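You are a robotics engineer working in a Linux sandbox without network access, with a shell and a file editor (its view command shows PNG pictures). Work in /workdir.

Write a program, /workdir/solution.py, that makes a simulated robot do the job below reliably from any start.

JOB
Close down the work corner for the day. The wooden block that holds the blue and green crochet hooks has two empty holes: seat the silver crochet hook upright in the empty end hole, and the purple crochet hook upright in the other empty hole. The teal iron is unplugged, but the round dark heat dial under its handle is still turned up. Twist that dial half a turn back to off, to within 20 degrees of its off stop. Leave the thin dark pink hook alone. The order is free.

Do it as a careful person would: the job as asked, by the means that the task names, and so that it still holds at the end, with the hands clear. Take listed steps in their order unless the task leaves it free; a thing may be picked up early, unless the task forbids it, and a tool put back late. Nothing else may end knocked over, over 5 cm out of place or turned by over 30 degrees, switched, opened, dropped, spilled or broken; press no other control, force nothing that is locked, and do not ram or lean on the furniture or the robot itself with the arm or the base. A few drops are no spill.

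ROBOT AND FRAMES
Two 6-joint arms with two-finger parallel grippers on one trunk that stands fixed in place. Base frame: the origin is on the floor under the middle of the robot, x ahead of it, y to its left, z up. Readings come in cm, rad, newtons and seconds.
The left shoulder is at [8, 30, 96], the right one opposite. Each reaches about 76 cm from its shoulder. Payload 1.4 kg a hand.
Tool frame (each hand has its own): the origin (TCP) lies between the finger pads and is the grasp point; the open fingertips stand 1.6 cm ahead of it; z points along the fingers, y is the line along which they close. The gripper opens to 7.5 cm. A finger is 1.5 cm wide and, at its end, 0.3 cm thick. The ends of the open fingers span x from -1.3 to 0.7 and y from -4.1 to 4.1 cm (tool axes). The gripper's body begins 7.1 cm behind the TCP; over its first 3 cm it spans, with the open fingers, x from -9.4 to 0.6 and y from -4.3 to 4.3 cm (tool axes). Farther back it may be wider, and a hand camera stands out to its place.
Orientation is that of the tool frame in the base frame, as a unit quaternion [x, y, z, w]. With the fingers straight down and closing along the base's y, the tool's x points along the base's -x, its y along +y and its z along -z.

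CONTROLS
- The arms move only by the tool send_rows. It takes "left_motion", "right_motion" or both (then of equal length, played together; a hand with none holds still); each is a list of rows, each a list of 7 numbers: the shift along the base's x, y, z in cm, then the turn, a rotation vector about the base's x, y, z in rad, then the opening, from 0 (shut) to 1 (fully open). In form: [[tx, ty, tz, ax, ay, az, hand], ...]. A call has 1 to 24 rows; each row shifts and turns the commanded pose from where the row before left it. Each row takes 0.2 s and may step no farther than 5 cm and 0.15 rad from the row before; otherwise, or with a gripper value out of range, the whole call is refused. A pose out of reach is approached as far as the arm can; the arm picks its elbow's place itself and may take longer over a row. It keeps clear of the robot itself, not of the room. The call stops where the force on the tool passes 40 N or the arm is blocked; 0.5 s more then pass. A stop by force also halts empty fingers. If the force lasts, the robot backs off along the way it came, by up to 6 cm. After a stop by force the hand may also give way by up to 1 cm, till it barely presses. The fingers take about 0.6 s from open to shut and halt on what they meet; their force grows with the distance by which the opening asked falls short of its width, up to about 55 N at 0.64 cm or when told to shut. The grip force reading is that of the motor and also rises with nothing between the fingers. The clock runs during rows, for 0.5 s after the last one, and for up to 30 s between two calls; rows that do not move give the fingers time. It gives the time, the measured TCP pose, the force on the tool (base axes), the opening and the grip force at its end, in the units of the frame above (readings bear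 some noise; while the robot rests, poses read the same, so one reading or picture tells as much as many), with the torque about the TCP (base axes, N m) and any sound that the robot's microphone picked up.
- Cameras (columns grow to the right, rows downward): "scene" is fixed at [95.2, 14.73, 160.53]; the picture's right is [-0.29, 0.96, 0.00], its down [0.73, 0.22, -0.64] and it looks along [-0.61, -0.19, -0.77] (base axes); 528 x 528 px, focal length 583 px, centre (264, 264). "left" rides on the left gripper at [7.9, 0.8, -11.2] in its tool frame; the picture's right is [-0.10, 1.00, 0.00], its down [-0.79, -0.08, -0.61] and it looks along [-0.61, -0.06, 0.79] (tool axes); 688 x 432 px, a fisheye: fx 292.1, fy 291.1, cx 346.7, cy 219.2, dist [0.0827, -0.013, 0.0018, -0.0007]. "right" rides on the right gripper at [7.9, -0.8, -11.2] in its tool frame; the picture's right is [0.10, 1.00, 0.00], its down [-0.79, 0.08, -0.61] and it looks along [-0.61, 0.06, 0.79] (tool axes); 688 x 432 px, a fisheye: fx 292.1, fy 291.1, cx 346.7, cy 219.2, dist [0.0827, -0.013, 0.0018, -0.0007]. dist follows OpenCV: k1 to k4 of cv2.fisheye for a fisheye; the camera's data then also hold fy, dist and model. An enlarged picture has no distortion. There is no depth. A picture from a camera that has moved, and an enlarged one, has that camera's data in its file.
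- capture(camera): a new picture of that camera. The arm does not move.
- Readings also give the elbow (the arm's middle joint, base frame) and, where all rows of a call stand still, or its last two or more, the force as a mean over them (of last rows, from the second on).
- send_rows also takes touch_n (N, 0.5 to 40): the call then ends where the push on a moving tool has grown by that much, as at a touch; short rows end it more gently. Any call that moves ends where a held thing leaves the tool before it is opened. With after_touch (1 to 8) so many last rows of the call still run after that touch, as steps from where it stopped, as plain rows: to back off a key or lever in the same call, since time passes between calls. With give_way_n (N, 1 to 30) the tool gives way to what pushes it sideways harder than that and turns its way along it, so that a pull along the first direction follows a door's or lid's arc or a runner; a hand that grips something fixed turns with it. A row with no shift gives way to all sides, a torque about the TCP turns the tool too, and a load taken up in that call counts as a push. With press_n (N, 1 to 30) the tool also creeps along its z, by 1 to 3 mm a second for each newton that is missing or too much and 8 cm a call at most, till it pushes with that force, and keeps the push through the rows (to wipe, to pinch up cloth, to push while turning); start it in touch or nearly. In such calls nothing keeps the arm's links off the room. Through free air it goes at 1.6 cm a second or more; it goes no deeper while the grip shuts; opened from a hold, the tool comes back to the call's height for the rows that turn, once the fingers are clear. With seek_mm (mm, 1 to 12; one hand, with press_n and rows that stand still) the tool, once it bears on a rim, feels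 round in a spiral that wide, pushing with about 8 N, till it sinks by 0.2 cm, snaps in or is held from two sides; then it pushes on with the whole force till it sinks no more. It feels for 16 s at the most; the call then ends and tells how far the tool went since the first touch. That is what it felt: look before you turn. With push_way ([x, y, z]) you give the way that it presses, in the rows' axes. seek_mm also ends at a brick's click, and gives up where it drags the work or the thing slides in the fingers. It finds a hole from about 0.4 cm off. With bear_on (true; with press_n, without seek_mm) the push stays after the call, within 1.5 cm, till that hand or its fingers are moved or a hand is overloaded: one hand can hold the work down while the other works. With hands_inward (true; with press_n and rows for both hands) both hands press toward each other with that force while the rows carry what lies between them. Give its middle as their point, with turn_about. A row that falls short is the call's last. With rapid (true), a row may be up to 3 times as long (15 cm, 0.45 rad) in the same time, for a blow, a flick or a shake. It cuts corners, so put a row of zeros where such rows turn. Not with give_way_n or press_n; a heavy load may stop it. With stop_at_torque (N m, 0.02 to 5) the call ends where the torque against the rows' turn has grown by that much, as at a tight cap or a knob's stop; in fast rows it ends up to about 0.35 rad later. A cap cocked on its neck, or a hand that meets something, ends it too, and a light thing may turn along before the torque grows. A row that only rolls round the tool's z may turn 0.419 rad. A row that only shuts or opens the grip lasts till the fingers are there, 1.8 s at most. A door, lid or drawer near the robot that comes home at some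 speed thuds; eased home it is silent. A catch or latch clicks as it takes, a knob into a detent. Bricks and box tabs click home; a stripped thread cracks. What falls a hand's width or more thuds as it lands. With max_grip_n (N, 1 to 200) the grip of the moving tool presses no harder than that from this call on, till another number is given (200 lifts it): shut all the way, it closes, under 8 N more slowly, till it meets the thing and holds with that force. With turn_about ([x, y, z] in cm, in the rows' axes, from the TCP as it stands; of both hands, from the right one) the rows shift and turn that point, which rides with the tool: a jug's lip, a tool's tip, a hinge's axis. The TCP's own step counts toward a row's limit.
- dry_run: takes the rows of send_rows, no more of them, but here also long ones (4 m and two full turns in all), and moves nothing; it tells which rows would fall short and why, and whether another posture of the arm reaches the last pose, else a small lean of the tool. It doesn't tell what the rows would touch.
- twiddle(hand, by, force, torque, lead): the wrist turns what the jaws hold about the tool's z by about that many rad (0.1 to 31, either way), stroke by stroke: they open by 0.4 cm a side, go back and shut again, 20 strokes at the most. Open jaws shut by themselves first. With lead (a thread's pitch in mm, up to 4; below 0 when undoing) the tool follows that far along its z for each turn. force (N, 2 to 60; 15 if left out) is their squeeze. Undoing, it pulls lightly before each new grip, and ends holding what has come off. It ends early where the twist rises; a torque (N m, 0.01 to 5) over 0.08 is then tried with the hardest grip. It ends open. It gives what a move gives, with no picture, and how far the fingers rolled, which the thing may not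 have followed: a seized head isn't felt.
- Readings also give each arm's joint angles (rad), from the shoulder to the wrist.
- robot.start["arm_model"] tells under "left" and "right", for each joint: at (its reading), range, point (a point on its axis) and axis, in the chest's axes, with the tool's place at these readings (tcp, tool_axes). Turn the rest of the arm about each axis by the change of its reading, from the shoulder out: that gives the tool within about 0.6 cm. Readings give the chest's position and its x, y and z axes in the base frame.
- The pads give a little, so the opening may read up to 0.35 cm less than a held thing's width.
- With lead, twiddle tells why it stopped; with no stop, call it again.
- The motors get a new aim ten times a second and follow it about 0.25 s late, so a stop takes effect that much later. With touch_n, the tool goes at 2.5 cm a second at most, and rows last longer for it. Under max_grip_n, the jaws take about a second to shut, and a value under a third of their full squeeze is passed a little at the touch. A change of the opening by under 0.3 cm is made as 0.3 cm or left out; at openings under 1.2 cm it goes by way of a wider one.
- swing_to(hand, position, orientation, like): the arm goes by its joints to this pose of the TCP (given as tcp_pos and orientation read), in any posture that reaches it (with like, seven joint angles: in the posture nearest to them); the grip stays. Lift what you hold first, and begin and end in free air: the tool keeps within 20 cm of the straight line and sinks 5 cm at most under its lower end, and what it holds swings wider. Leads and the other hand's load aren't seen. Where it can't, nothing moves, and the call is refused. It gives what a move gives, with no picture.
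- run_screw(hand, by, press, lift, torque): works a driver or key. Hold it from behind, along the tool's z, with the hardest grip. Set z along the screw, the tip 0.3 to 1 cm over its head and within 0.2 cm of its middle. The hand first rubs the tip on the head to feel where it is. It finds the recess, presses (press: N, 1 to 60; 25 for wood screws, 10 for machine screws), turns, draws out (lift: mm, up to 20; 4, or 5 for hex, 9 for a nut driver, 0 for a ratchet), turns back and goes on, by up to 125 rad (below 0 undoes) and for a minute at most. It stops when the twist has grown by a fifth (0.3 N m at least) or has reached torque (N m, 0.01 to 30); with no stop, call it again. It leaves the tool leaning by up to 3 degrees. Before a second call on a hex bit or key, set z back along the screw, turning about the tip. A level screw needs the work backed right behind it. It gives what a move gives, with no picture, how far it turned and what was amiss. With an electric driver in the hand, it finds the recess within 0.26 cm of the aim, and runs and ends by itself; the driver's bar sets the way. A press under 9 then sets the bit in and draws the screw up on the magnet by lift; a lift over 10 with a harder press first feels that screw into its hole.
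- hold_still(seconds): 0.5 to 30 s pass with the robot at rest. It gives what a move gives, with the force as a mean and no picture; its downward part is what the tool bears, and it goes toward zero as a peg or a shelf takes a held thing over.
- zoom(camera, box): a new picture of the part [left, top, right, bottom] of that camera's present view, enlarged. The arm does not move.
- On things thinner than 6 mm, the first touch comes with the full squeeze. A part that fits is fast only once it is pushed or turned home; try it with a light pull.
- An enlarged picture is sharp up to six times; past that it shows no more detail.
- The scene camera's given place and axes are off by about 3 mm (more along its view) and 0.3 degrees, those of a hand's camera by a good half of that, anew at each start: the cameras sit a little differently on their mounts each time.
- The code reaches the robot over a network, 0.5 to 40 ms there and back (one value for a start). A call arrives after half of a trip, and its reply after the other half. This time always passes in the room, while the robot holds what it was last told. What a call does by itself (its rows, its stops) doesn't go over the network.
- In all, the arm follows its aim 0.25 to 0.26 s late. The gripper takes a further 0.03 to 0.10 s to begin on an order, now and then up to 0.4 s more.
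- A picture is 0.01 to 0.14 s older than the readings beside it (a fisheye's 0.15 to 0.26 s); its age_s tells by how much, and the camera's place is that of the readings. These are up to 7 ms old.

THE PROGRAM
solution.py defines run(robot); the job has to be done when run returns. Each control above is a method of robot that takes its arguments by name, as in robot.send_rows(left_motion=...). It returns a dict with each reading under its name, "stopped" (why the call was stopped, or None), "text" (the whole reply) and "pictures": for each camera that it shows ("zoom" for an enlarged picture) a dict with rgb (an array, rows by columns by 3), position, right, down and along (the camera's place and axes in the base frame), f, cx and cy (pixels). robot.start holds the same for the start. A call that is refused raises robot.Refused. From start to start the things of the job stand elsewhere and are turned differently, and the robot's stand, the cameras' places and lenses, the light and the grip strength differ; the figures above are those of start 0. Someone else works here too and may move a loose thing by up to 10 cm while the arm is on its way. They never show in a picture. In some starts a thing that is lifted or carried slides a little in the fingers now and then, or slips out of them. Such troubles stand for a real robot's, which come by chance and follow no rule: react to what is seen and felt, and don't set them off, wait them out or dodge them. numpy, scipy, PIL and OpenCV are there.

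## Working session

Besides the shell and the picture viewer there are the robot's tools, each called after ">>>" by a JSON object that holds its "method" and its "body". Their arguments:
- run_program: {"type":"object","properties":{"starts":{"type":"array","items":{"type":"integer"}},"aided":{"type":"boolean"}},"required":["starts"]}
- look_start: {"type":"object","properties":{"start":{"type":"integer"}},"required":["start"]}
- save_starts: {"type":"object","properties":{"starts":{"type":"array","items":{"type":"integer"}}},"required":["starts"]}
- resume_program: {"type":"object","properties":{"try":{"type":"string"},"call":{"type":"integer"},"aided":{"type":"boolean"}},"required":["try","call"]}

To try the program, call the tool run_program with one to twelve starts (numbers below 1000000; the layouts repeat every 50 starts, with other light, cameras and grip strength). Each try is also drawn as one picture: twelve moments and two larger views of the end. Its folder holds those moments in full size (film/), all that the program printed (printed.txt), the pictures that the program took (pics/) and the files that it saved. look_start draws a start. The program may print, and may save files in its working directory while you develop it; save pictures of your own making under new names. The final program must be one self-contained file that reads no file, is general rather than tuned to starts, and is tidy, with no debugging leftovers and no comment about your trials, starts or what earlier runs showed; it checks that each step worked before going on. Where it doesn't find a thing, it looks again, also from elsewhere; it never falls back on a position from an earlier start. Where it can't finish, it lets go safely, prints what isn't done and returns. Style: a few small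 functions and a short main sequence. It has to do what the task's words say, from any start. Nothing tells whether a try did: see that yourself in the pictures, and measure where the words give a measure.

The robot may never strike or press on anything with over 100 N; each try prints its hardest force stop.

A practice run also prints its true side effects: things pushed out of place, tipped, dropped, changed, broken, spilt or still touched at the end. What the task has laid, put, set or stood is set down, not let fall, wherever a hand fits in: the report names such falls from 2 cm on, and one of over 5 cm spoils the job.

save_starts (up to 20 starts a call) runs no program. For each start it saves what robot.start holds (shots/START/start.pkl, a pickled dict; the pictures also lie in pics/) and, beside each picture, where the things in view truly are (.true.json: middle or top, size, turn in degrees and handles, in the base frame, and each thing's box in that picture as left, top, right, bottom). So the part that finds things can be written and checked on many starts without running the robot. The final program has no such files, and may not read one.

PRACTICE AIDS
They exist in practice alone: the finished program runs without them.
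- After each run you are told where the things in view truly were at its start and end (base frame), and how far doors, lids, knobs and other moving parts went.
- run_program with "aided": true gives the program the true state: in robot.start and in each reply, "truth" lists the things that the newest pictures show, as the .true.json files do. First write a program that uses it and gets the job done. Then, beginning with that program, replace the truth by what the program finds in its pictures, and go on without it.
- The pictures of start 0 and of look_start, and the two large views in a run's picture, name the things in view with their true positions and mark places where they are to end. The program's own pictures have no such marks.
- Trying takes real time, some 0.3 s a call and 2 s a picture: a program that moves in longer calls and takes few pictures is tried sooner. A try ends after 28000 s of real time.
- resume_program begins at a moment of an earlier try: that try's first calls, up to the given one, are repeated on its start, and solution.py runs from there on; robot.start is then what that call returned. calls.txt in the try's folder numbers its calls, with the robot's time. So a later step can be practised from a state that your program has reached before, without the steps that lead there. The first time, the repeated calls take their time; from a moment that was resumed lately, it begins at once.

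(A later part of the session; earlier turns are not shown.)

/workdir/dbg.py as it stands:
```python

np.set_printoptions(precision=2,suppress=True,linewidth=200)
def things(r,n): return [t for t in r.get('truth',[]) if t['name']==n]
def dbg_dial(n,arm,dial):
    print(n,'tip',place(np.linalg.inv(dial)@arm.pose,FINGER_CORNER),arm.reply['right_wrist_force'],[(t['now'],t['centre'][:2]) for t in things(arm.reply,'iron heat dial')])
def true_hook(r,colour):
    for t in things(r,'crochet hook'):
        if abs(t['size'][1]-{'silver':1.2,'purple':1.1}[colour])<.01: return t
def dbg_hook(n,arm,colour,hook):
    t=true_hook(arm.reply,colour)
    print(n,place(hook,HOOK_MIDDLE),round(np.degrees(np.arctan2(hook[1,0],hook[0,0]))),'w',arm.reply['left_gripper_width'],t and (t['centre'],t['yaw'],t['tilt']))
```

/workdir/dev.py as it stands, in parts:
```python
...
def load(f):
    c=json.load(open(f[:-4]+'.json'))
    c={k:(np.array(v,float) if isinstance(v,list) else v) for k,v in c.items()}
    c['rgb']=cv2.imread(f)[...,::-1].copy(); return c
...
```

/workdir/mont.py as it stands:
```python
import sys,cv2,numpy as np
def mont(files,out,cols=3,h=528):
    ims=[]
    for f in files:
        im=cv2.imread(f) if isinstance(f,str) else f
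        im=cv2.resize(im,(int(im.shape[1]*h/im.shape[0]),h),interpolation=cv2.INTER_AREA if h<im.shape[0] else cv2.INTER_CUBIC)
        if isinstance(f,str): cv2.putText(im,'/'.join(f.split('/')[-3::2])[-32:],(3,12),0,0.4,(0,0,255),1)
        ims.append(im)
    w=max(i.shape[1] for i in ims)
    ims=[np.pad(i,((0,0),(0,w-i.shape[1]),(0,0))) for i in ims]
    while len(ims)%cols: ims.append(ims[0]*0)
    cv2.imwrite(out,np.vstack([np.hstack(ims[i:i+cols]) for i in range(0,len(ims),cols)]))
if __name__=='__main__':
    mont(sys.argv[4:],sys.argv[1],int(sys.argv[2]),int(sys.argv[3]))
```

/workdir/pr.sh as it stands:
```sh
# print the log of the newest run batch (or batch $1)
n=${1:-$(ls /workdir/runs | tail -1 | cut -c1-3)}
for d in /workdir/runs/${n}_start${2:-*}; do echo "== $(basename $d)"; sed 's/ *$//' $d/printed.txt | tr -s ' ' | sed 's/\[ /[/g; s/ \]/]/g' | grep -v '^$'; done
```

```bash
cd /workdir && sh pr.sh
```

```text
== 018_start16
purple [0.73] fit 0.40 awk inf
move 0.0 [0. 0. -1.]
lay [44.4 26.6 74.43] -100 w 7.5 ([51.3, 36.3, 74.4], -151.0, 0)
above [51.6 36.8 74.4] -150 w 7.5 ([51.3, 36.3, 74.4], -151.0, 0)
fit 0.48 seen [51.34 36.65 74.4] -150 w 7.5 ([51.3, 36.3, 74.4], -151.0, 0)
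down [0.29 -0.34 0.42] [-0.3 -0.06 -1.81] [-9.6, -1.1, 7.0]
SETBACK the left arm stopped: stopped in row 1 (left hand): the force on the tool passed its limit at 40 N (the readings are from after the stop); the commanded pose is now the measured one
purple [0.71] fit 0.39 awk inf
move 0.0 [-0.2 0. -0.98]
lay [44.4 29. 74.43] -96 w 7.5 ([56.3, 39.8, 74.4], -150.0, 0)
above [56.66 40.35 74.4] -150 w 7.5 ([56.3, 39.8, 74.4], -150.0, 0)
fit 0.44 seen [56.42 39.87 74.4] -150 w 7.5 ([56.3, 39.8, 74.4], -150.0, 0)
down [-0.02 -0.06 -0.07] [-0.37 -0.01 -1.64] [-6.0, -0.6, 5.0]
lifted [56.01 39.94 77.02] -150 w 0.65 ([55.7, 40.0, 77.0], -150.0, 6)
down [0.1 -0.01 -0.19] [-0.31 0.12 -1.37] [-1.2, -0.2, 5.0]
purple [0.76] fit 0.53 awk 0.0
above [45.04 29.07 74.4] -97 w 7.47 ([44.5, 28.7, 74.4], -97.0, 0)
fit 0.49 seen [44.72 28.96 74.4] -97 w 7.47 ([44.5, 28.7, 74.4], -97.0, 0)
down [0.03 -0.15 0.23] [-0.36 0.29 -1.34] [-3.4, -1.1, 7.8]
lifted [44.41 28.97 77.66] -97 w 0.68 ([44.3, 28.8, 77.3], -97.0, 1)
watch [0.54 0.52 1.43 0.37 0.46 -0.39] 0.9757097452596937 5.5964269377871005
hover [49.52 19.91 89.41] 62 w 0.68 ([49.2, 19.8, 89.8], 83.0, 90)
hover [57.62 18.4 90.29] -23 w 0.68 ([57.3, 18.4, 90.7], -43.0, 90)
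hover [57.56 18.36 88.8] 31 w 0.68 ([57.3, 18.4, 89.2], -47.0, 90)
down [0.16 0.17 0.26] [-0.25 0.2 -1.09] [-3.1, 1.5, 7.6]
silver [0.33, 0.29, 0.64, 0.58] fit 0.62 awk 0.0
above [34.4 12.2 74.45] 86 w 7.44 ([33.8, 11.9, 74.4], 85.0, 0)
fit 0.56 seen [33.9 12.23 74.45] 86 w 7.44 ([33.8, 11.9, 74.4], 85.0, 0)
down [-0.14 -0.05 -0.46] [-0.17 0.23 -1.16] [-3.9, 1.5, 7.6]
lifted [33.72 12.29 77.74] 86 w 0.81 ([33.7, 12.1, 78.1], 84.0, 4)
watch [0.46 0.45 1.52 0.37 0.52 -0.45] 1.0116860651310775 5.5964210957550335
hover [49.63 16.1 89.5] 110 w 0.71 ([49.8, 16.1, 89.3], 164.0, 93)
hover [57.64 14.42 90.46] -119 w 0.71 ([57.8, 14.3, 90.2], 171.0, 93)
hover [57.81 14.44 89.06] 160 w 0.71 ([58.0, 14.3, 88.8], 164.0, 93)
down [0.41 -0.73 0.08] [0. 0. -1.] [-2.3, 0.9, 6.6]
== 018_start24
purple [0.81] fit 0.56 awk inf
move 0.0 [-0.39 0. -0.92]
lay [46.8 21.8 74.43] 84 w 7.49 ([52.2, 27.7, 74.4], 126.0, 0)
above [52.56 28.92 74.4] 127 w 7.49 ([52.2, 27.7, 74.4], 126.0, 0)
fit 0.39 seen [51.85 27.32 74.4] 125 w 7.49 ([52.2, 27.7, 74.4], 126.0, 0)
down [-0.05 0.06 -0.21] [-0.35 -0.04 -1.6] [-4.1, 0.1, 7.3]
lifted [51.43 27.26 77.51] 125 w 0.65 ([51.5, 27.3, 77.7], 126.0, 5)
down [0.1 -0.1 0.] [-0.22 -0.09 -1.34] [-2.2, 0.7, 5.4]
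purple [0.77] fit 0.60 awk 0.0
above [47.22 22.75 74.4] 83 w 7.49 ([47.1, 21.7, 74.4], 84.0, 0)
fit 0.52 seen [46.89 21.27 74.4] 85 w 7.49 ([47.1, 21.7, 74.4], 84.0, 0)
down [-0.01 -0.13 0.43] [0.08 -0.05 -1.17] [-3.2, 1.4, 6.4]
lifted [46.54 21.28 77.79] 85 w 0.65 ([46.4, 21.8, 77.4], 85.0, 2)
watch [0.35 0.36 1.65 0.39 0.6 -0.55] 0.9303126649989578 5.597175595470445
hover [49.06 10.5 89.51] 95 w 0.65 ([48.4, 10.2, 91.4], 173.0, 92)
hover [57.04 8.88 90.4] -26 w 0.65 ([56.3, 8.4, 92.2], -167.0, 91)
hover [57.1 8.9 88.94] 170 w 0.65 ([56.4, 8.5, 90.8], -173.0, 92)
down [0.01 -0.26 0.43] [-0.22 -0. -1.47] [-2.1, 0.1, 7.2]
silver [0.55, 0.76, 0.62, 0.44] fit 0.62 awk 1.2950975621770981
move 0.0 [0. 0. -1.]
lay [39.6 9.8 74.43] -91 w 7.49 ([43.2, 4.8, 74.4], -63.0, 0)
above [43.16 5.71 74.45] -63 w 7.49 ([43.2, 4.8, 74.4], -63.0, 0)
fit 0.60 seen [42.44 5.35 74.45] -63 w 7.49 ([43.2, 4.8, 74.4], -63.0, 0)
down [0. -0.19 0.07] [-0.34 -0.13 -1.71] [-1.2, 1.3, 6.3]
lifted [42.04 5.45 77.59] -63 w 0.76 ([42.1, 4.6, 77.5], -63.0, 2)
down [0.04 -0.08 -0.21] [-0.13 0.23 -1.45] [-2.0, 1.2, 6.8]
silver [0.6, 0.57, 0.57, 0.55] fit 0.67 awk 0.0
above [39.9 9.99 74.45] -91 w 7.49 ([39.8, 8.9, 74.4], -92.0, 0)
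fit 0.63 seen [39.1 9.86 74.45] -91 w 7.49 ([39.8, 8.9, 74.4], -92.0, 0)
down [0.06 0.06 0.47] [-0.3 0.18 -1.55] [-3.3, 3.2, 8.3]
lifted [38.84 10.2 77.8] -91 w 0.0 ([38.7, 1.4, 74.4], -94.0, 0)
SETBACK the hook is not between the fingers
silver [0.59, 0.58, 0.56, 0.56] fit 0.70 awk 0.0
above [38.81 2.54 74.45] -93 w 7.49 ([38.7, 1.4, 74.4], -94.0, 0)
fit 0.66 seen [38. 2.43 74.45] -93 w 7.49 ([38.7, 1.4, 74.4], -94.0, 0)
down [0.07 0.05 0.19] [-0.28 0.23 -1.62] [-2.4, 0.1, 6.0]
lifted [37.83 2.59 77.53] -93 w 0.76 ([37.9, 1.4, 77.2], -94.0, 1)
watch [0.26 0.33 1.68 0.44 0.66 -0.63] 0.8703528171427465 5.596501917229503
TIGHT WAY [np.float64(2.6), np.float64(1.2), np.float64(0.9), np.float64(1.8), np.float64(1.8), np.float64(0.4)]
hover [37.88 2.56 77.63] -93 w 0.76 ([37.9, 1.4, 77.3], -94.0, 1)
SETBACK the left arm stopped: stopped in row 18 (left hand): the force on the tool passed its limit at 40 N (the readings are from after the stop); the commanded pose is now the measured one
silver [0.3, 0.24] fit 0.43 awk inf
move inf [0. 0. -1.]
lay [42. 9.8 74.43] -89 w 7.49 ([29.6, -0.1, 0.4], -98.0, 180)
TIGHT WAY [np.float64(5.2), np.float64(5.2), np.float64(5.2), np.float64(5.2), np.float64(5.2), np.float64(5.2)]
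SETBACK the left arm stopped: stopped in row 7 (left hand): the arm was blocked (hand on something outside); the commanded pose is now the measured one
== 018_start27
purple [0.78] fit 0.51 awk 0.0
TIGHT WAY [np.float64(2.6), np.float64(2.2), np.float64(0.7), np.float64(0.1), np.float64(0.3), np.float64(1.2)]
above [41.12 24.94 74.4] 15 w 7.5 ([42.0, 25.6, 74.4], 13.0, 0)
fit 0.49 seen [41.86 25.65 74.4] 15 w 7.5 ([42.0, 25.6, 74.4], 13.0, 0)
down [0.15 -0.05 -0.62] [0.09 0.06 -2.01] [-5.3, 0.0, 4.8]
lifted [41.69 25.75 77.66] 15 w 0.0 ([35.1, 18.4, 74.4], 12.0, 0)
SETBACK the hook is not between the fingers
purple [0.76] fit 0.49 awk 0.0
above [34.52 17.54 74.4] 15 w 7.5 ([35.1, 18.4, 74.4], 12.0, 0)
fit 0.50 seen [35.06 17.87 74.4] 13 w 7.5 ([35.1, 18.4, 74.4], 12.0, 0)
down [0.06 -0.07 -0.46] [0.07 0.06 -1.42] [-2.8, 1.7, 4.4]
lifted [34.74 17.79 77.91] 13 w 0.67 ([34.8, 18.3, 78.2], 11.0, 3)
watch [0.36 0.16 1.89 0.33 0.59 -0.53] 0.9430403787406199 5.596543146847651
TIGHT WAY [np.float64(4.8), np.float64(3.3), np.float64(1.8), np.float64(1.8), np.float64(0.4), np.float64(1.5)]
hover [43.95 9.32 89.4] -107 w 0.67 ([45.2, 10.0, 86.9], -96.0, 90)
hover [52.04 7.74 90.31] -79 w 0.67 ([53.2, 8.4, 87.8], -92.0, 89)
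hover [52.15 7.53 89.28] 142 w 0.65 ([53.4, 8.2, 87.0], -107.0, 90)
TIGHT WAY [np.float64(4.1), np.float64(2.6), np.float64(1.7), np.float64(2.0), np.float64(0.4), np.float64(1.6)]
down [-0.12 -0.02 -0.43] [-0.18 0.02 -1.34] [-2.2, 0.9, 5.1]
silver [0.67, 0.55, 0.42, 0.39] fit 0.59 awk inf
move 0.0 [0.56 -0.1 -0.82]
lay [39.6 26.6 74.43] 24 w 7.5 ([39.1, -1.0, 74.4], -29.0, 0)
above [39.4 -2. 74.45] -28 w 7.5 ([39.1, -1.0, 74.4], -29.0, 0)
fit 0.35 seen [40.33 -4.71 74.45] -24 w 7.5 ([39.1, -1.0, 74.4], -29.0, 0)
down [-0.16 0.15 1.13] [0. 0. -1.] [-7.6, 7.1, 15.7]
lifted [40.06 -4.06 77.34] -24 w 1.09 ([38.5, -1.2, 76.2], -26.0, 5)
TIGHT WAY [np.float64(1.8), np.float64(1.8), np.float64(1.8), np.float64(1.4), np.float64(0.4), np.float64(1.1)]
down [1.61 -0.28 0.95] [0. 0. -1.] [-5.9, -1.1, 18.6]
silver [0.64, 0.51, 0.43, 0.4] fit 0.66 awk 0.0
above [38.4 24.7 74.45] 23 w 7.46 ([39.3, 25.6, 74.4], 21.0, 0)
fit 0.63 seen [39.09 25.76 74.45] 23 w 7.46 ([39.3, 25.6, 74.4], 21.0, 0)
down [-0.06 -0.21 -0.73] [0. 0. -1.6] [-3.2, -0.7, 4.0]
lifted [38.65 25.76 77.57] 23 w 0.76 ([38.9, 25.7, 78.1], 21.0, 1)
watch [0.25 0.13 1.92 0.4 0.66 -0.64] 0.8658486444385534 5.59671919018804
TIGHT WAY [np.float64(4.1), np.float64(3.7), np.float64(3.7), np.float64(3.7), np.float64(2.8), np.float64(0.9)]
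hover [44.23 5.05 89.48] 10 w 0.76 ([45.3, 6.0, 87.4], -93.0, 89)
hover [52.26 3.48 90.41] -30 w 0.76 ([53.2, 4.3, 88.3], -85.0, 89)
hover [52.28 3.46 89.03] 180 w 0.76 ([53.3, 4.4, 87.0], -92.0, 89)
TIGHT WAY [np.float64(3.7), np.float64(3.7), np.float64(3.7), np.float64(3.7), np.float64(2.0), np.float64(0.3)]
down [-0.08 -0.05 -0.75] [0. 0. -1.6] [-3.7, 0.0, 3.8]
```

```bash
cd /workdir && cat > t.py <<'E'
import pickle,numpy as np,cv2
from mont import mont
ims=[]
for s,idx in ((24,(0,2)),(16,(3,5)),(27,(3,4))):
    D=pickle.load(open(f'runs/018_start{s}/data.pkl','rb'))
    for i in idx: ims+=[D[i]['own']['rgb'][...,::-1].copy(),D[i]['side']['rgb'][...,::-1].copy()]; print(D[i]['own']['rgb'].shape,D[i]['own']['f'],D[i]['side']['f'])
mont(ims,'my/a.png',4,400)
E
python3 t.py; ls runs/018_start24; grep -n -i -v "send_rows$\|zoom$\|capture$" runs/018_start24/calls.txt | head -5
```

```text
(688, 688, 3) 623.7 806.2
(688, 688, 3) 339.9 806.2
(688, 688, 3) 548.4 881.0
(688, 688, 3) 160.4 881.0
(688, 688, 3) 543.0 855.1
(688, 688, 3) 160.4 855.1
calls.txt
data.pkl
film
film.png
pics
printed.txt
solution.py
```

View /workdir/my/a.png

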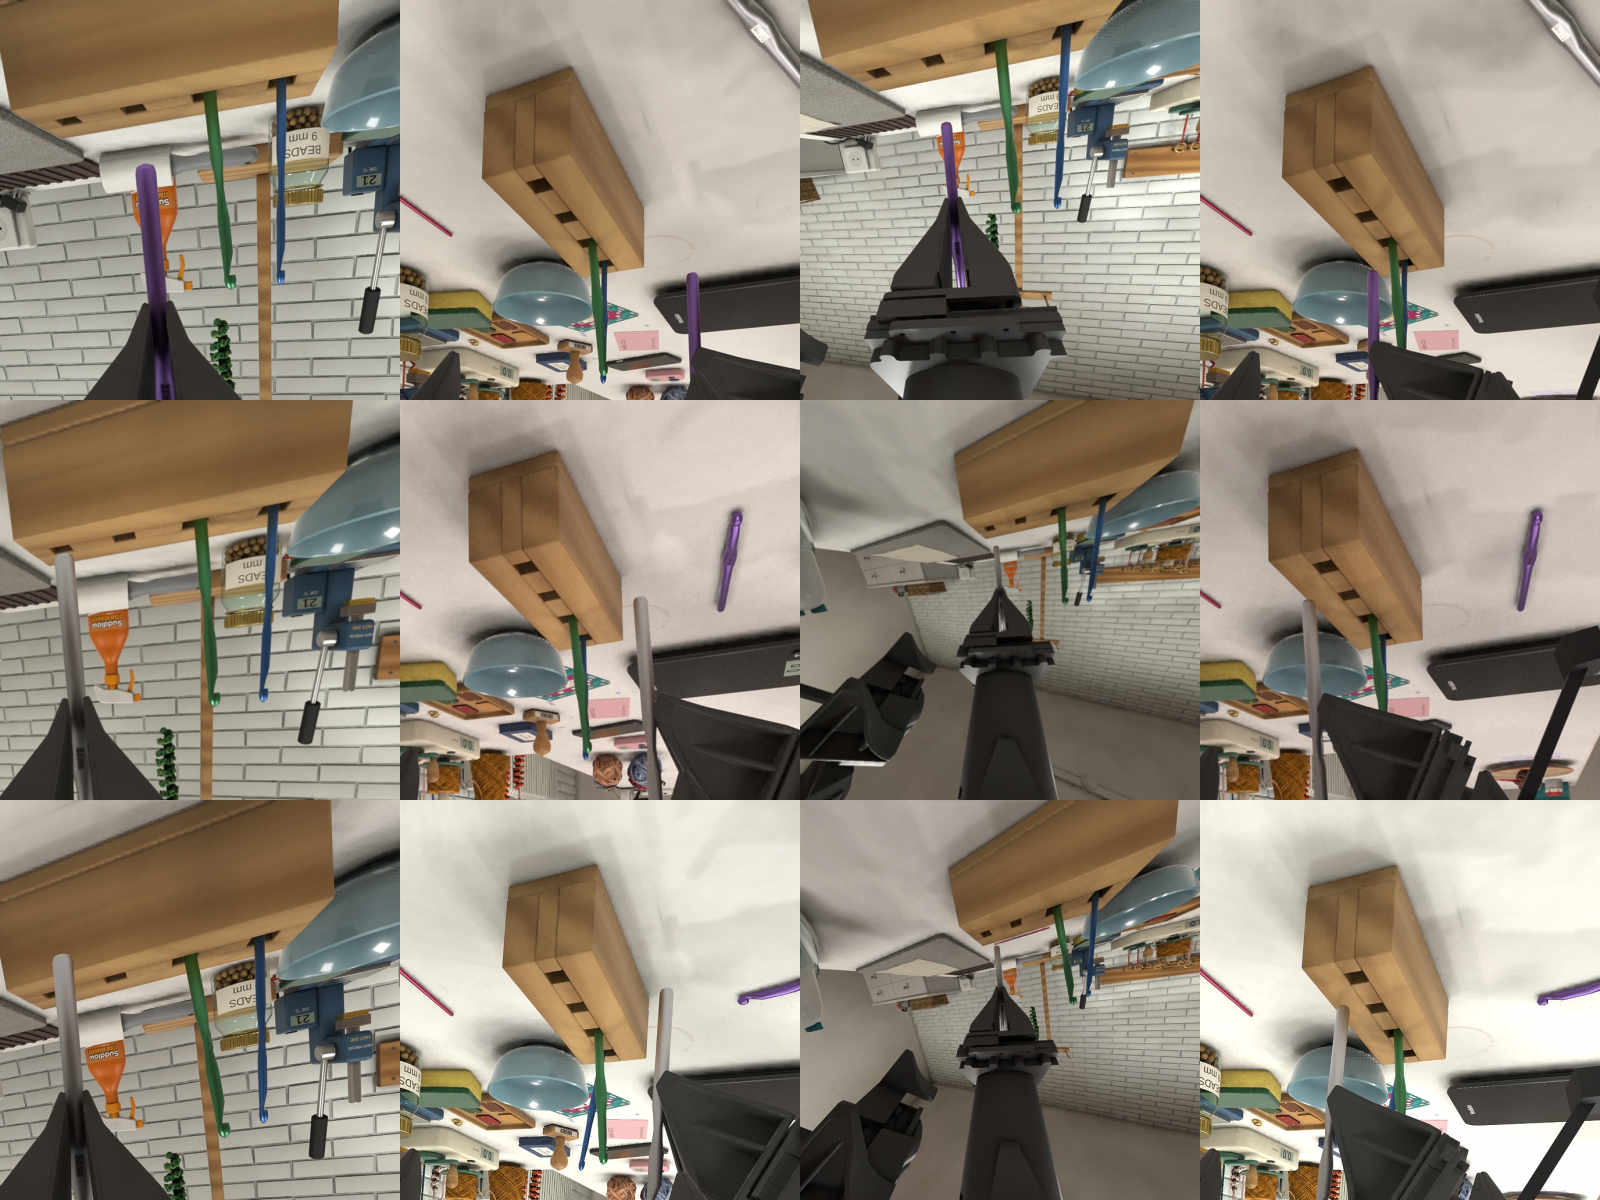

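```bash
cd /workdir && cat build.sh pr.sh && cat src/1_geometry.py src/2_arm.py src/3_pictures.py
```

```text
cd /workdir; cat src/*.py dbg.py > sol.py; cat sol.py $1 > solution.py
# print the log of the newest run batch (or batch $1)
n=${1:-$(ls /workdir/runs | tail -1 | cut -c1-3)}
for d in /workdir/runs/${n}_start${2:-*}; do echo "== $(basename $d)"; sed 's/ *$//' $d/printed.txt | tr -s ' ' | sed 's/\[ /[/g; s/ \]/]/g' | grep -v '^$'; done
"""Turn the iron's heat dial off and stand the purple and silver crochet hooks in their block.

Lengths are in cm. A pose is a 4 x 4 matrix in the base frame. The arms' readings are a few
degrees off, so every fine move is measured in a picture from the hand that makes it.
"""
from contextlib import suppress

import cv2
import numpy as np
from scipy import ndimage
from scipy.optimize import least_squares
from scipy.spatial.transform import Rotation

UP = np.array([0.0, 0.0, 1.0])
TABLE = 74.0


class Setback(Exception):
    """A step did not work out; it may be tried again after a fresh look."""


# ---------------------------------------------------------------- geometry

def unit(v):
    return np.asarray(v, float) / np.linalg.norm(v, axis=-1, keepdims=True)


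def heading(angle):
    return np.array([np.cos(angle), np.sin(angle), 0.0])


def frame(origin, z, x):
    """The pose at origin with that z axis, and its x axis as near to x as can be."""
    z = unit(z)
    y = unit(np.cross(z, x))
    return np.vstack([np.column_stack([np.cross(y, z), y, z, origin]), [0, 0, 0, 1]])


def place(pose, points):
    return np.asarray(points, float) @ pose[:3, :3].T + pose[:3, 3]


def shift(by):
    return frame(by, UP, heading(0))


def turn(rotvec, about=(0, 0, 0)):
    motion = np.eye(4)
    motion[:3, :3] = Rotation.from_rotvec(rotvec).as_matrix()
    return shift(about) @ motion @ shift(-np.asarray(about))


def between(a, b):
    """The shift and the rotation vector that lead from pose a to pose b."""
    return b[:3, 3] - a[:3, 3], Rotation.from_matrix(b[:3, :3] @ a[:3, :3].T).as_rotvec()


def project(cam, points):
    x, y, z = (np.dot(np.asarray(points) - cam["position"], cam[k]) for k in ("right", "down", "along"))
    if cam.get("model") == "fisheye":
        off_axis = np.hypot(x, y) + 1e-9
        angle = np.arctan2(off_axis, z)
        scale = angle * np.polyval([*cam["dist"][::-1], 1], angle ** 2) / off_axis
    else:
        scale = 1 / np.maximum(z, 0.1)
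    return np.stack([cam["cx"] + cam["f"] * x * scale, cam["cy"] + cam.get("fy", cam["f"]) * y * scale], -1)


def moved_camera(cam, motion):
    axes = {k: motion[:3, :3] @ cam[k] for k in ("right", "down", "along")}
    return dict(cam, position=place(motion, cam["position"]), **axes)


# ---------------------------------------------------------------- the arms

class Arm:
    """One arm: its kinematics, its commanded pose (aim), its moves and its camera."""

    UPPER, FORE, FORE_BEND, LINK = 26.4, 25.23, 0.2403, 7.38
    WRIST = np.array([-4.33, 0.0, -16.69])
    LIMITS = np.array([[-2.5, -1.53, 0.45, -1.53, -1.53, -2.05], [2.5, 2.05, 3.05, 1.53, 1.53, 2.05]])
    STIFFNESS = np.array([8000, 8000, 8000, 1000, 1000, 1000])  # N cm per rad
    WIDEST = 7.5

    def __init__(self, robot, side):
        self.robot, self.side, self.reply = robot, side, robot.start
        self.base = np.array([6.0, 30.0 if side == "left" else -30.0, 96.0])
        self.aim, self.opening = self.pose, min(self.width, self.WIDEST)
        self.held = self.latest = None

    @property
    def pose(self):
        axes = Rotation.from_quat(self.reply[self.side + "_orientation"]).as_matrix()
        return frame(self.reply[self.side + "_tcp_pos"], axes[:, 2], axes[:, 0])

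    @property
    def width(self):
        return max(self.reply[self.side + "_gripper_width"], 0.0)

    def joints(self, pose):
        """The joint angles for a pose; out of reach, the elbow comes out straight."""
        wrist = place(pose, self.WRIST) - self.base
        yaw = np.arctan2(wrist[1], wrist[0])
        out, side, x, z = heading(yaw), heading(yaw + np.pi / 2), pose[:3, 0], pose[:3, 2]
        pitch = np.arctan2(z @ out, z[2]) % (2 * np.pi)
        link = out * np.sin(pitch) + UP * np.cos(pitch)
        unrolled = np.cross(side, link)
        roll = np.arctan2(np.cross(unrolled, x) @ z, unrolled @ x)
        r, h = wrist @ out - self.LINK * np.sin(pitch) - 2, wrist[2] - self.LINK * np.cos(pitch)
        bend = np.arccos(np.clip((r * r + h * h - self.UPPER ** 2 - self.FORE ** 2)
                                 / (2 * self.UPPER * self.FORE), -1, 1))
        shoulder = np.arctan2(r, h) - np.arctan2(self.FORE * np.sin(bend), self.UPPER + self.FORE * np.cos(bend))
        elbow = bend + self.FORE_BEND
        return np.array([yaw, shoulder, elbow, pitch - shoulder - elbow, np.arcsin(z @ side), roll])

    def chain(self, q):
        """The tool's pose for these joint angles, and each joint's point and axis."""
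        out, side = heading(q[0]), heading(q[0] + np.pi / 2)
        upper, fore, link = (out * np.sin(a) + UP * np.cos(a) for a in np.cumsum(q[1:4]) - [0, self.FORE_BEND, 0])
        points = np.cumsum([self.base, 2 * out, self.UPPER * upper, self.FORE * fore, self.LINK * link, 0 * UP], 0)
        unrolled, z = np.cross(side, link), link * np.cos(q[4]) + side * np.sin(q[4])
        x = unrolled * np.cos(q[5]) + np.cross(z, unrolled) * np.sin(q[5])
        return frame(points[-1], z, x) @ shift(-self.WRIST), points, np.array([UP, side, side, side, -unrolled, z])

    def leeway(self, pose):
        """How far (rad) the joints stay from their ends at a pose."""
        q = self.joints(pose)
        return min(*(q - self.LIMITS[0]), *(self.LIMITS[1] - q))

    def pressing(self, pose, point, force):
        """The aim at which the soft joints, held at pose, push with force at that point."""
        q = self.joints(pose)
        _, points, axes = self.chain(q)
        return self.chain(q + np.cross(axes, point - points) @ force / self.STIFFNESS)[0]

    def move(self, *poses, step=2.5, **options):
        """Go through the poses on straight lines, step cm a row at most, and come to rest."""
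        rows, grip = [], self.opening / self.WIDEST
        for pose in poses:
            way, twist = between(self.aim, pose)
            count = int(max(np.linalg.norm(way) / step, np.linalg.norm(twist) / 0.13)) + 1
            rows += [[*map(float, way / count), *map(float, twist / count), grip]] * count
            self.aim = pose
        rows.append([0, 0, 0, 0, 0, 0, grip])
        for first in range(0, len(rows), 24):
            self.reply = self.robot.send_rows(**{self.side + "_motion": rows[first:first + 24]}, **options)
            if self.reply["stopped"]:
                self.aim = self.pose
                raise Setback(f"the {self.side} arm stopped: {self.reply['stopped']}")

    def grip(self, opening, **options):
        self.opening = float(opening)
        self.move(self.aim, **options)

    def settle(self, pose, within=0.12):
        """Nudge the aim until the readings, which trail it, are at the pose."""
        for _ in range(6):
            way, twist = between(self.pose, pose)
            if np.linalg.norm(way) + 5 * np.linalg.norm(twist) < within:
                break
            self.move(shift(way) @ turn(twist, self.aim[:3, 3]) @ self.aim, step=1)

    def route(self, pose, height=0.0):
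        """Poses on a way by the joints to pose, which first rises to that height and keeps it."""
        raised = [shift(max(height - end[2, 3], 0) * UP) @ end for end in (self.aim, pose)]
        corners = [np.clip(self.joints(corner), *self.LIMITS) for corner in (self.aim, *raised, pose)]
        return [self.chain(q)[0] for a, b in zip(corners, corners[1:])
                for q in np.linspace(a, b, int(np.ceil(np.linalg.norm((b - a) * [2, 2, 1, 1, 1, 1]) / 0.11)) + 1)[1:]]

    def picture(self):
        return self.robot.capture(camera=self.side)["pictures"][self.side]

    def close_up(self, points):
        """An enlarged picture that takes in the points."""
        motion = self.pose @ np.linalg.inv(Arm(self.robot, self.side).pose)
        cam = moved_camera(self.robot.start["pictures"][self.side], motion)
        size = np.array(cam["rgb"].shape[1::-1])
        pixels = np.clip(project(cam, points), 0, size)
        half = np.minimum(max(np.ptp(pixels, axis=0).max(), 115), size) / 2
        middle = np.clip((pixels.min(0) + pixels.max(0)) / 2, half, size - half)
        box = [float(v) for v in (*(middle - half), *(middle + half))]
        self.latest = self.robot.zoom(camera=self.side, box=box)["pictures"]["zoom"]
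        return self.latest


def around(point, radius):
    return point + radius * np.vstack([np.eye(3), -np.eye(3)])


def leaning(point, lean, azimuth=0.0):
    """The hand at a point, its fingers leaning from straight down toward that azimuth."""
    return frame(point, np.sin(lean) * heading(azimuth) - np.cos(lean) * UP, -heading(azimuth))


# ---------------------------------------------------------------- reading pictures

CELL = 0.2
GRID = np.stack(np.meshgrid(np.arange(18, 80, CELL), np.arange(-55, 65, CELL), [TABLE], indexing="ij"), -1)[:, :, 0]
COMPASS = np.array([heading(a)[:2] for a in np.radians(np.arange(0, 360, 5))])


def sample(image, pixels):
    pixels = np.atleast_2d(pixels).astype(np.float32)
    pixels = pixels[None] if pixels.ndim == 2 else pixels
    return cv2.remap(image.astype(np.float32), pixels, None, cv2.INTER_LINEAR, borderMode=cv2.BORDER_REPLICATE)


def seen_at(cam, points):
    """The colours that a picture shows at a grid of points."""
    return sample(smooth(cam["rgb"], 0.7), project(cam, points))


def in_view(cam, pixels, border=4):
    return np.all((pixels > border) & (pixels < np.array(cam["rgb"].shape[1::-1]) - border), axis=-1)


def smooth(image, sigma):
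    return cv2.GaussianBlur(image.astype(np.float32), (0, 0), sigma)


def morph(image, operation, size):
    disc = cv2.getStructuringElement(cv2.MORPH_ELLIPSE, (int(size) | 1,) * 2)
    return cv2.morphologyEx(image.astype(np.float32), operation, disc).astype(image.dtype)


def coloured(rgb, colour):
    r, g, b = np.moveaxis(rgb + 4.0, -1, 0)
    return {"wood": lambda: (r > 1.12 * g) & (r < 1.58 * g) & (g > 1.35 * b) & (g > 35),
            "teal": lambda: (g > 1.12 * r) & (b > 0.85 * g) & (b < 1.12 * g) & (g > 40),
            "dark teal": lambda: (g > 1.9 * r) & (b > 0.8 * g) & (b < 1.2 * g),
            "purple": lambda: (b > 1.3 * g) & (r > 1.12 * g) & (b > 0.95 * r) & (b > 35),
            "blue": lambda: (b > 1.35 * r) & (b > 1.1 * g) & (g > r),
            "green": lambda: (g > 1.25 * r) & (g > 1.3 * b),
            "grey": lambda: np.maximum(np.maximum(r, g), b) < 1.35 * np.minimum(np.minimum(r, g), b)}[colour]()


def blobs(mask):
    """The connected parts of a mask, the largest few first."""
    labels, _ = ndimage.label(mask)
    return [labels == i + 1 for i in np.argsort(-np.bincount(labels.ravel())[1:])[:8]]


def extent(mask):
    """How far a mask reaches in each direction of the compass (pixels)."""
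    return (cv2.convexHull(cv2.findNonZero(mask.astype(np.uint8)))[:, 0] @ COMPASS.T).max(0) + 0.5


def edge_strength(image, pixels, normals, offsets):
    """The relative change of colour across the normals, at these offsets from the pixels."""
    across = normals[:, None]
    spots = pixels[:, None] + across * offsets[:, None]
    ahead, behind = (sum(sample(image, spots + way * across + k * across[..., ::-1] * [1, -1]) for k in (-2, 0, 2))
                     for way in (1, -1))
    return np.linalg.norm(np.log((ahead + 60) / (behind + 60)), axis=-1)


def fit_edges(cam, outline, guess, leash, reaches):
    """Fit outline(x) -> (pixels, normals) to a picture's edges; gives x and the share that fits."""
    image, x = smooth(cam["rgb"], 0.9), np.array(guess, float)
    for reach in reaches:
        pixels, normals = outline(x)
        offsets = np.arange(-reach, reach + 0.1, 0.25)
        strength = edge_strength(image, pixels, normals, offsets)
        found = pixels + normals * offsets[(strength * (1 - 0.3 * (offsets / reach) ** 2)).argmax(1), None]
        shown = in_view(cam, pixels)
        clear = shown & (strength.max(1) > 0.04)
        fit = least_squares(lambda x: np.r_[((outline(x)[0] - found) * normals).sum(1)[clear], (x - guess) / leash],
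                            x, loss="cauchy", f_scale=reach / 4, x_scale=leash, max_nfev=25)
        x = fit.x
    return x, np.sum(np.abs(fit.fun[:-len(x)]) < 1.5) / max(shown.sum(), len(shown) / 2)
```

```bash
cd /workdir && cat src/4_dial.py src/5_block.py
```

```text
# ---------------------------------------------------------------- the dial
# Its frame lies in the middle of its top, with x across the iron and away from the robot.

DIAL_HEIGHT = 8.4
DIAL_SHAPE = np.array([[*way * radius, z] for radius, z in ((2.0, -0.8), (1.93, 0.0), (1.78, 0.2)) for way in COMPASS])
FINGER_CORNER = np.array([0.5, 0.3, 1.6])


def guess_dial(cam):
    """A rough pose of the dial: the dark round spot on the largest teal patch."""
    plan = seen_at(cam, GRID + DIAL_HEIGHT * UP)
    for iron in blobs(morph(coloured(plan, "teal"), cv2.MORPH_OPEN, 1.4 / CELL))[:1]:
        for spot in blobs(morph(iron & coloured(plan, "dark teal"), cv2.MORPH_OPEN, 1 / CELL))[:1]:
            if iron.sum() * CELL ** 2 > 90 and 4 < spot.sum() * CELL ** 2 < 30:
                across = np.linalg.eigh(np.cov(GRID[iron][:, :2].T))[1][:, 0]
                return frame(GRID[spot].mean(0) + DIAL_HEIGHT * UP, UP, [*across * np.sign(across[0]), 0])
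    raise Setback("the dial is not in view")


def refit_dial(cam, dial):
    """The dial's pose in a close-up, from a rough one."""
    def pose(x):
        return frame(x[:3], [x[3], x[4], 1], dial[:3, 0])

    def outline(x):
        pixels = project(cam, place(pose(x), DIAL_SHAPE))
        return pixels[(pixels @ COMPASS.T).argmax(0)], COMPASS

    rgb = smooth(cam["rgb"], 1.5)
    body = np.median(np.append(rgb[coloured(rgb, "teal"), 0], 0))
    dark = (rgb[..., 0] < 0.65 * body) & (rgb[..., 1] > 1.2 * rgb[..., 0])
    for spot in blobs(morph(morph(dark, cv2.MORPH_CLOSE, 5), cv2.MORPH_OPEN, 15))[:2]:
        reach = extent(spot) + 1.5
        rough = least_squares(lambda x: (outline([*x, 0, 0])[0] * COMPASS).sum(1) - reach, dial[:3, 3]).x
        x, share = fit_edges(cam, outline, [*rough, 0, 0], np.array([1, 1, 1, 0.05, 0.05]), (12, 7, 4))
        if share > 0.5 and np.linalg.norm(x[:3] - dial[:3, 3]) < 9:
            return pose(x)
    raise Setback("the dial is not where it was expected")


def pointer_angle(cam, dial):
    """Where the dial's white pointer points, in degrees."""
    angles = np.arange(0, 360, 2)
    spots = [[heading(a) * radius + 0.2 * UP for radius in np.linspace(0.7, 1.5, 9)] for a in np.radians(angles)]
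    rgb = seen_at(cam, place(dial, spots))
    white = ndimage.gaussian_filter1d((rgb[..., 0] > 0.8 * rgb[..., 1]).mean(1), 2, mode="wrap")
    if white.max() < 0.3:
        raise Setback("the dial's pointer is not in view")
    return angles[white.argmax()]


def reaching_under(dial, point, pitch=0.5):
    """The hand lying on its side under the handle, a corner of its shut fingers at that point of the dial."""
    slant = frame(point, np.cos(pitch) * heading(0.28) - np.sin(pitch) * UP, heading(0.28 - np.pi / 2))
    return dial @ slant @ turn(0.26 * UP) @ shift(-FINGER_CORNER)


def look_at_dial(arm, dial, point, pitch=0.5):
    arm.move(reaching_under(dial, point, pitch))
    return refit_dial(arm.close_up(around(dial[:3, 3], 3 + np.linalg.norm(point) / 3)), dial)


def stroke_dial(arm, dial, degrees, force):
    """Bear on the dial near its rim with a fingertip and push it counter-clockwise by about that much."""
    def fingertip(angle, height, down=0.0, lead=0.0):
        outward = heading(np.radians(230 + angle))
        point = 1.45 * outward + [lead, 0, height]
        return arm.pressing(reaching_under(dial, point), place(dial, point), -down * dial[:3, :3] @ (UP + outward / 12))

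    arm.move(fingertip(0, 0.7), step=1)
    arm.settle(fingertip(0, 0.7), 0.2)
    arm.move(fingertip(0, -0.5), fingertip(0, -0.5, force), step=0.5)
    dbg_dial('pressed', arm, dial) #DEBUG
    arm.move(*(fingertip(angle, -0.5, force, 0.8) for angle in np.linspace(0, degrees, 6)), step=0.4)
    dbg_dial('pushed', arm, dial) #DEBUG
    touching = arm.pose
    arm.move(touching, shift(UP) @ touching, step=1)


def turn_dial_off(arm, room):
    """Stroke the dial until its pointer has gone half way round from where it was first seen."""
    dial, turned = search(arm, room, guess_dial), -90
    room.dial = dial
    arm.grip(0, max_grip_n=20)
    arm.move(*arm.route(reaching_under(dial, [-12, -3, 11], 0.85)), step=5)
    try:
        dial = look_at_dial(arm, dial, [-12, -3, 11], 0.85)
        dial = look_at_dial(arm, dial, [-5, -1.5, 4], 0.65)
        for force in (5, 5, 5, 6, 6, 7, 7, 8, 8):
            dial = look_at_dial(arm, dial, [-1.8, -1, 2])
            angle = pointer_angle(arm.latest, dial)
            room.first_pointer = angle if room.first_pointer is None else room.first_pointer
            before, turned = turned, (angle - room.first_pointer + 90) % 360 - 90
            dbg_dial(f'turned {turned}', arm, dial) #DEBUG
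            if turned > 174 or 164 < turned < before + 5:
                return
            stroke_dial(arm, dial, min(190 - turned, 75), force)
        raise Setback("the dial does not follow the fingertip")
    finally:
        arm.move(reaching_under(dial, [-12, -3, 11], 0.85))


# ---------------------------------------------------------------- the block
# Its frame lies in the middle of its top, with x toward the empty end hole.

BLOCK = np.array([16.0, 6.0, 5.5])
BLOCK_CORNERS = np.array([[x, y, z] for x in (-0.5, 0.5) for y in (-0.5, 0.5) for z in (0, -1)]) * BLOCK
HOLES = {"blue": -6.0, "green": -2.0, "purple": 2.0, "silver": 6.0}
HOLE_WIDTH, HOLE_DEPTH = 1.3, 4.5


def block_edges(eye):
    """Points on the block's edges as seen from eye, and the edges' directions."""
    square = np.array([[1, 1, 0], [-1, 1, 0], [-1, -1, 0], [1, -1, 0], [1, 1, 0]]) / 2
    top, drop = square * BLOCK, -BLOCK[2] * UP
    facing = [(eye - (a + b) / 2) @ (a + b) > 0 for a, b in zip(top, top[1:])]
    lines = []
    for i in range(4):
        lines += [(top[i], top[i + 1])] + [square[i:i + 2] * HOLE_WIDTH + [x, 0, 0] for x in HOLES.values()]
        lines += [(top[i] + drop, top[i + 1] + drop)] if facing[i] else []
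        lines += [(top[i], top[i] + drop)] if facing[i] != facing[i - 1] else []
    pairs = [(a + t * (b - a), unit(b - a)) for a, b in lines
             for t in np.linspace(0, 1, int(np.linalg.norm(b - a) / 0.4) + 2)[1:-1]]
    return np.swapaxes(pairs, 0, 1)


def refit_block(cam, block, reaches=(10, 6, 3)):
    """The block's pose in a picture, from a pose near it."""
    points, ways = block_edges(place(np.linalg.inv(block), cam["position"]))

    def outline(x):
        pose = block @ shift(x[:3]) @ turn(x[3:])
        pixels = project(cam, place(pose, points))
        return pixels, unit(project(cam, place(pose, points + 0.1 * ways)) - pixels)[:, ::-1] * [1, -1]

    x, share = fit_edges(cam, outline, np.zeros(6), np.array([1, 1, 1, 0.03, 0.03, 0.03]), reaches)
    if share < 0.5:
        raise Setback("the block is not where it was expected")
    return block @ shift(x[:3]) @ turn(x[3:])


def guess_block(cam):
    """A rough pose of the block: that of the wood-coloured patch which has its outline."""
    wood = coloured(smooth(cam["rgb"], 1), "wood")
    plan = sample(wood, project(cam, GRID + BLOCK[2] / 2 * UP)) > 0.5
    best, block = 0.35, None
    for patch in blobs(morph(morph(plan, cv2.MORPH_OPEN, 0.6 / CELL), cv2.MORPH_CLOSE, 2.6 / CELL)):
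        if not 50 < patch.sum() * CELL ** 2 < 500:
            continue
        spots = GRID[patch] + BLOCK[2] / 2 * UP
        middle, reach = spots.mean(0) + BLOCK[2] / 2 * UP, (project(cam, spots) @ COMPASS.T).max(0)
        scale = np.linalg.norm(middle - cam["position"]) / cam["f"]

        def pose(x):
            return frame(middle + x[:3], UP, heading(x[3]))

        def misfit(x):
            return np.r_[((project(cam, place(pose(x), BLOCK_CORNERS)) @ COMPASS.T).max(0) - reach) * scale, x[2] / 20]

        for yaw in np.arange(4) * np.pi / 4:
            fit = least_squares(misfit, [0, 0, 0, yaw], loss="soft_l1", f_scale=0.2, max_nfev=30)
            if np.abs(fit.fun).mean() < best and abs(fit.x[2]) < 7:
                best, block = np.abs(fit.fun).mean(), pose(fit.x)
    if block is None:
        raise Setback("the block is not in view")
    return block


def standing_share(cam, block, colour, hole):
    """How much of the space over a hole shows that colour, height by height."""
    heights, across = np.linspace(0.5, 7, 20), np.linspace(-1.9, 1.9, 39)
    spots = place(block, [[[hole + a, 0, h] for a in across] for h in heights])
    return coloured(seen_at(cam, spots), colour).any(1).mean()


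def find_block(cam):
    block = refit_block(cam, guess_block(cam), (0.012 * cam["f"] + 4, 0.006 * cam["f"] + 4, 5, 3))
    shares = [sum(standing_share(cam, block, c, way * HOLES[c]) for c in ("blue", "green")) for way in (1, -1)]
    if abs(shares[0] - shares[1]) < 0.5:
        raise Setback("the blue and green hooks are not in view")
    return block if shares[0] > shares[1] else block @ turn(np.pi * UP)


def levelling(block, hand):
    """The motion about the hand that stands the block, as its camera sees it, level on the table."""
    motion = turn(np.cross(block[:3, 2], UP), hand[:3, 3])
    return shift((TABLE + BLOCK[2] - (motion @ block)[2, 3]) * UP) @ motion
```

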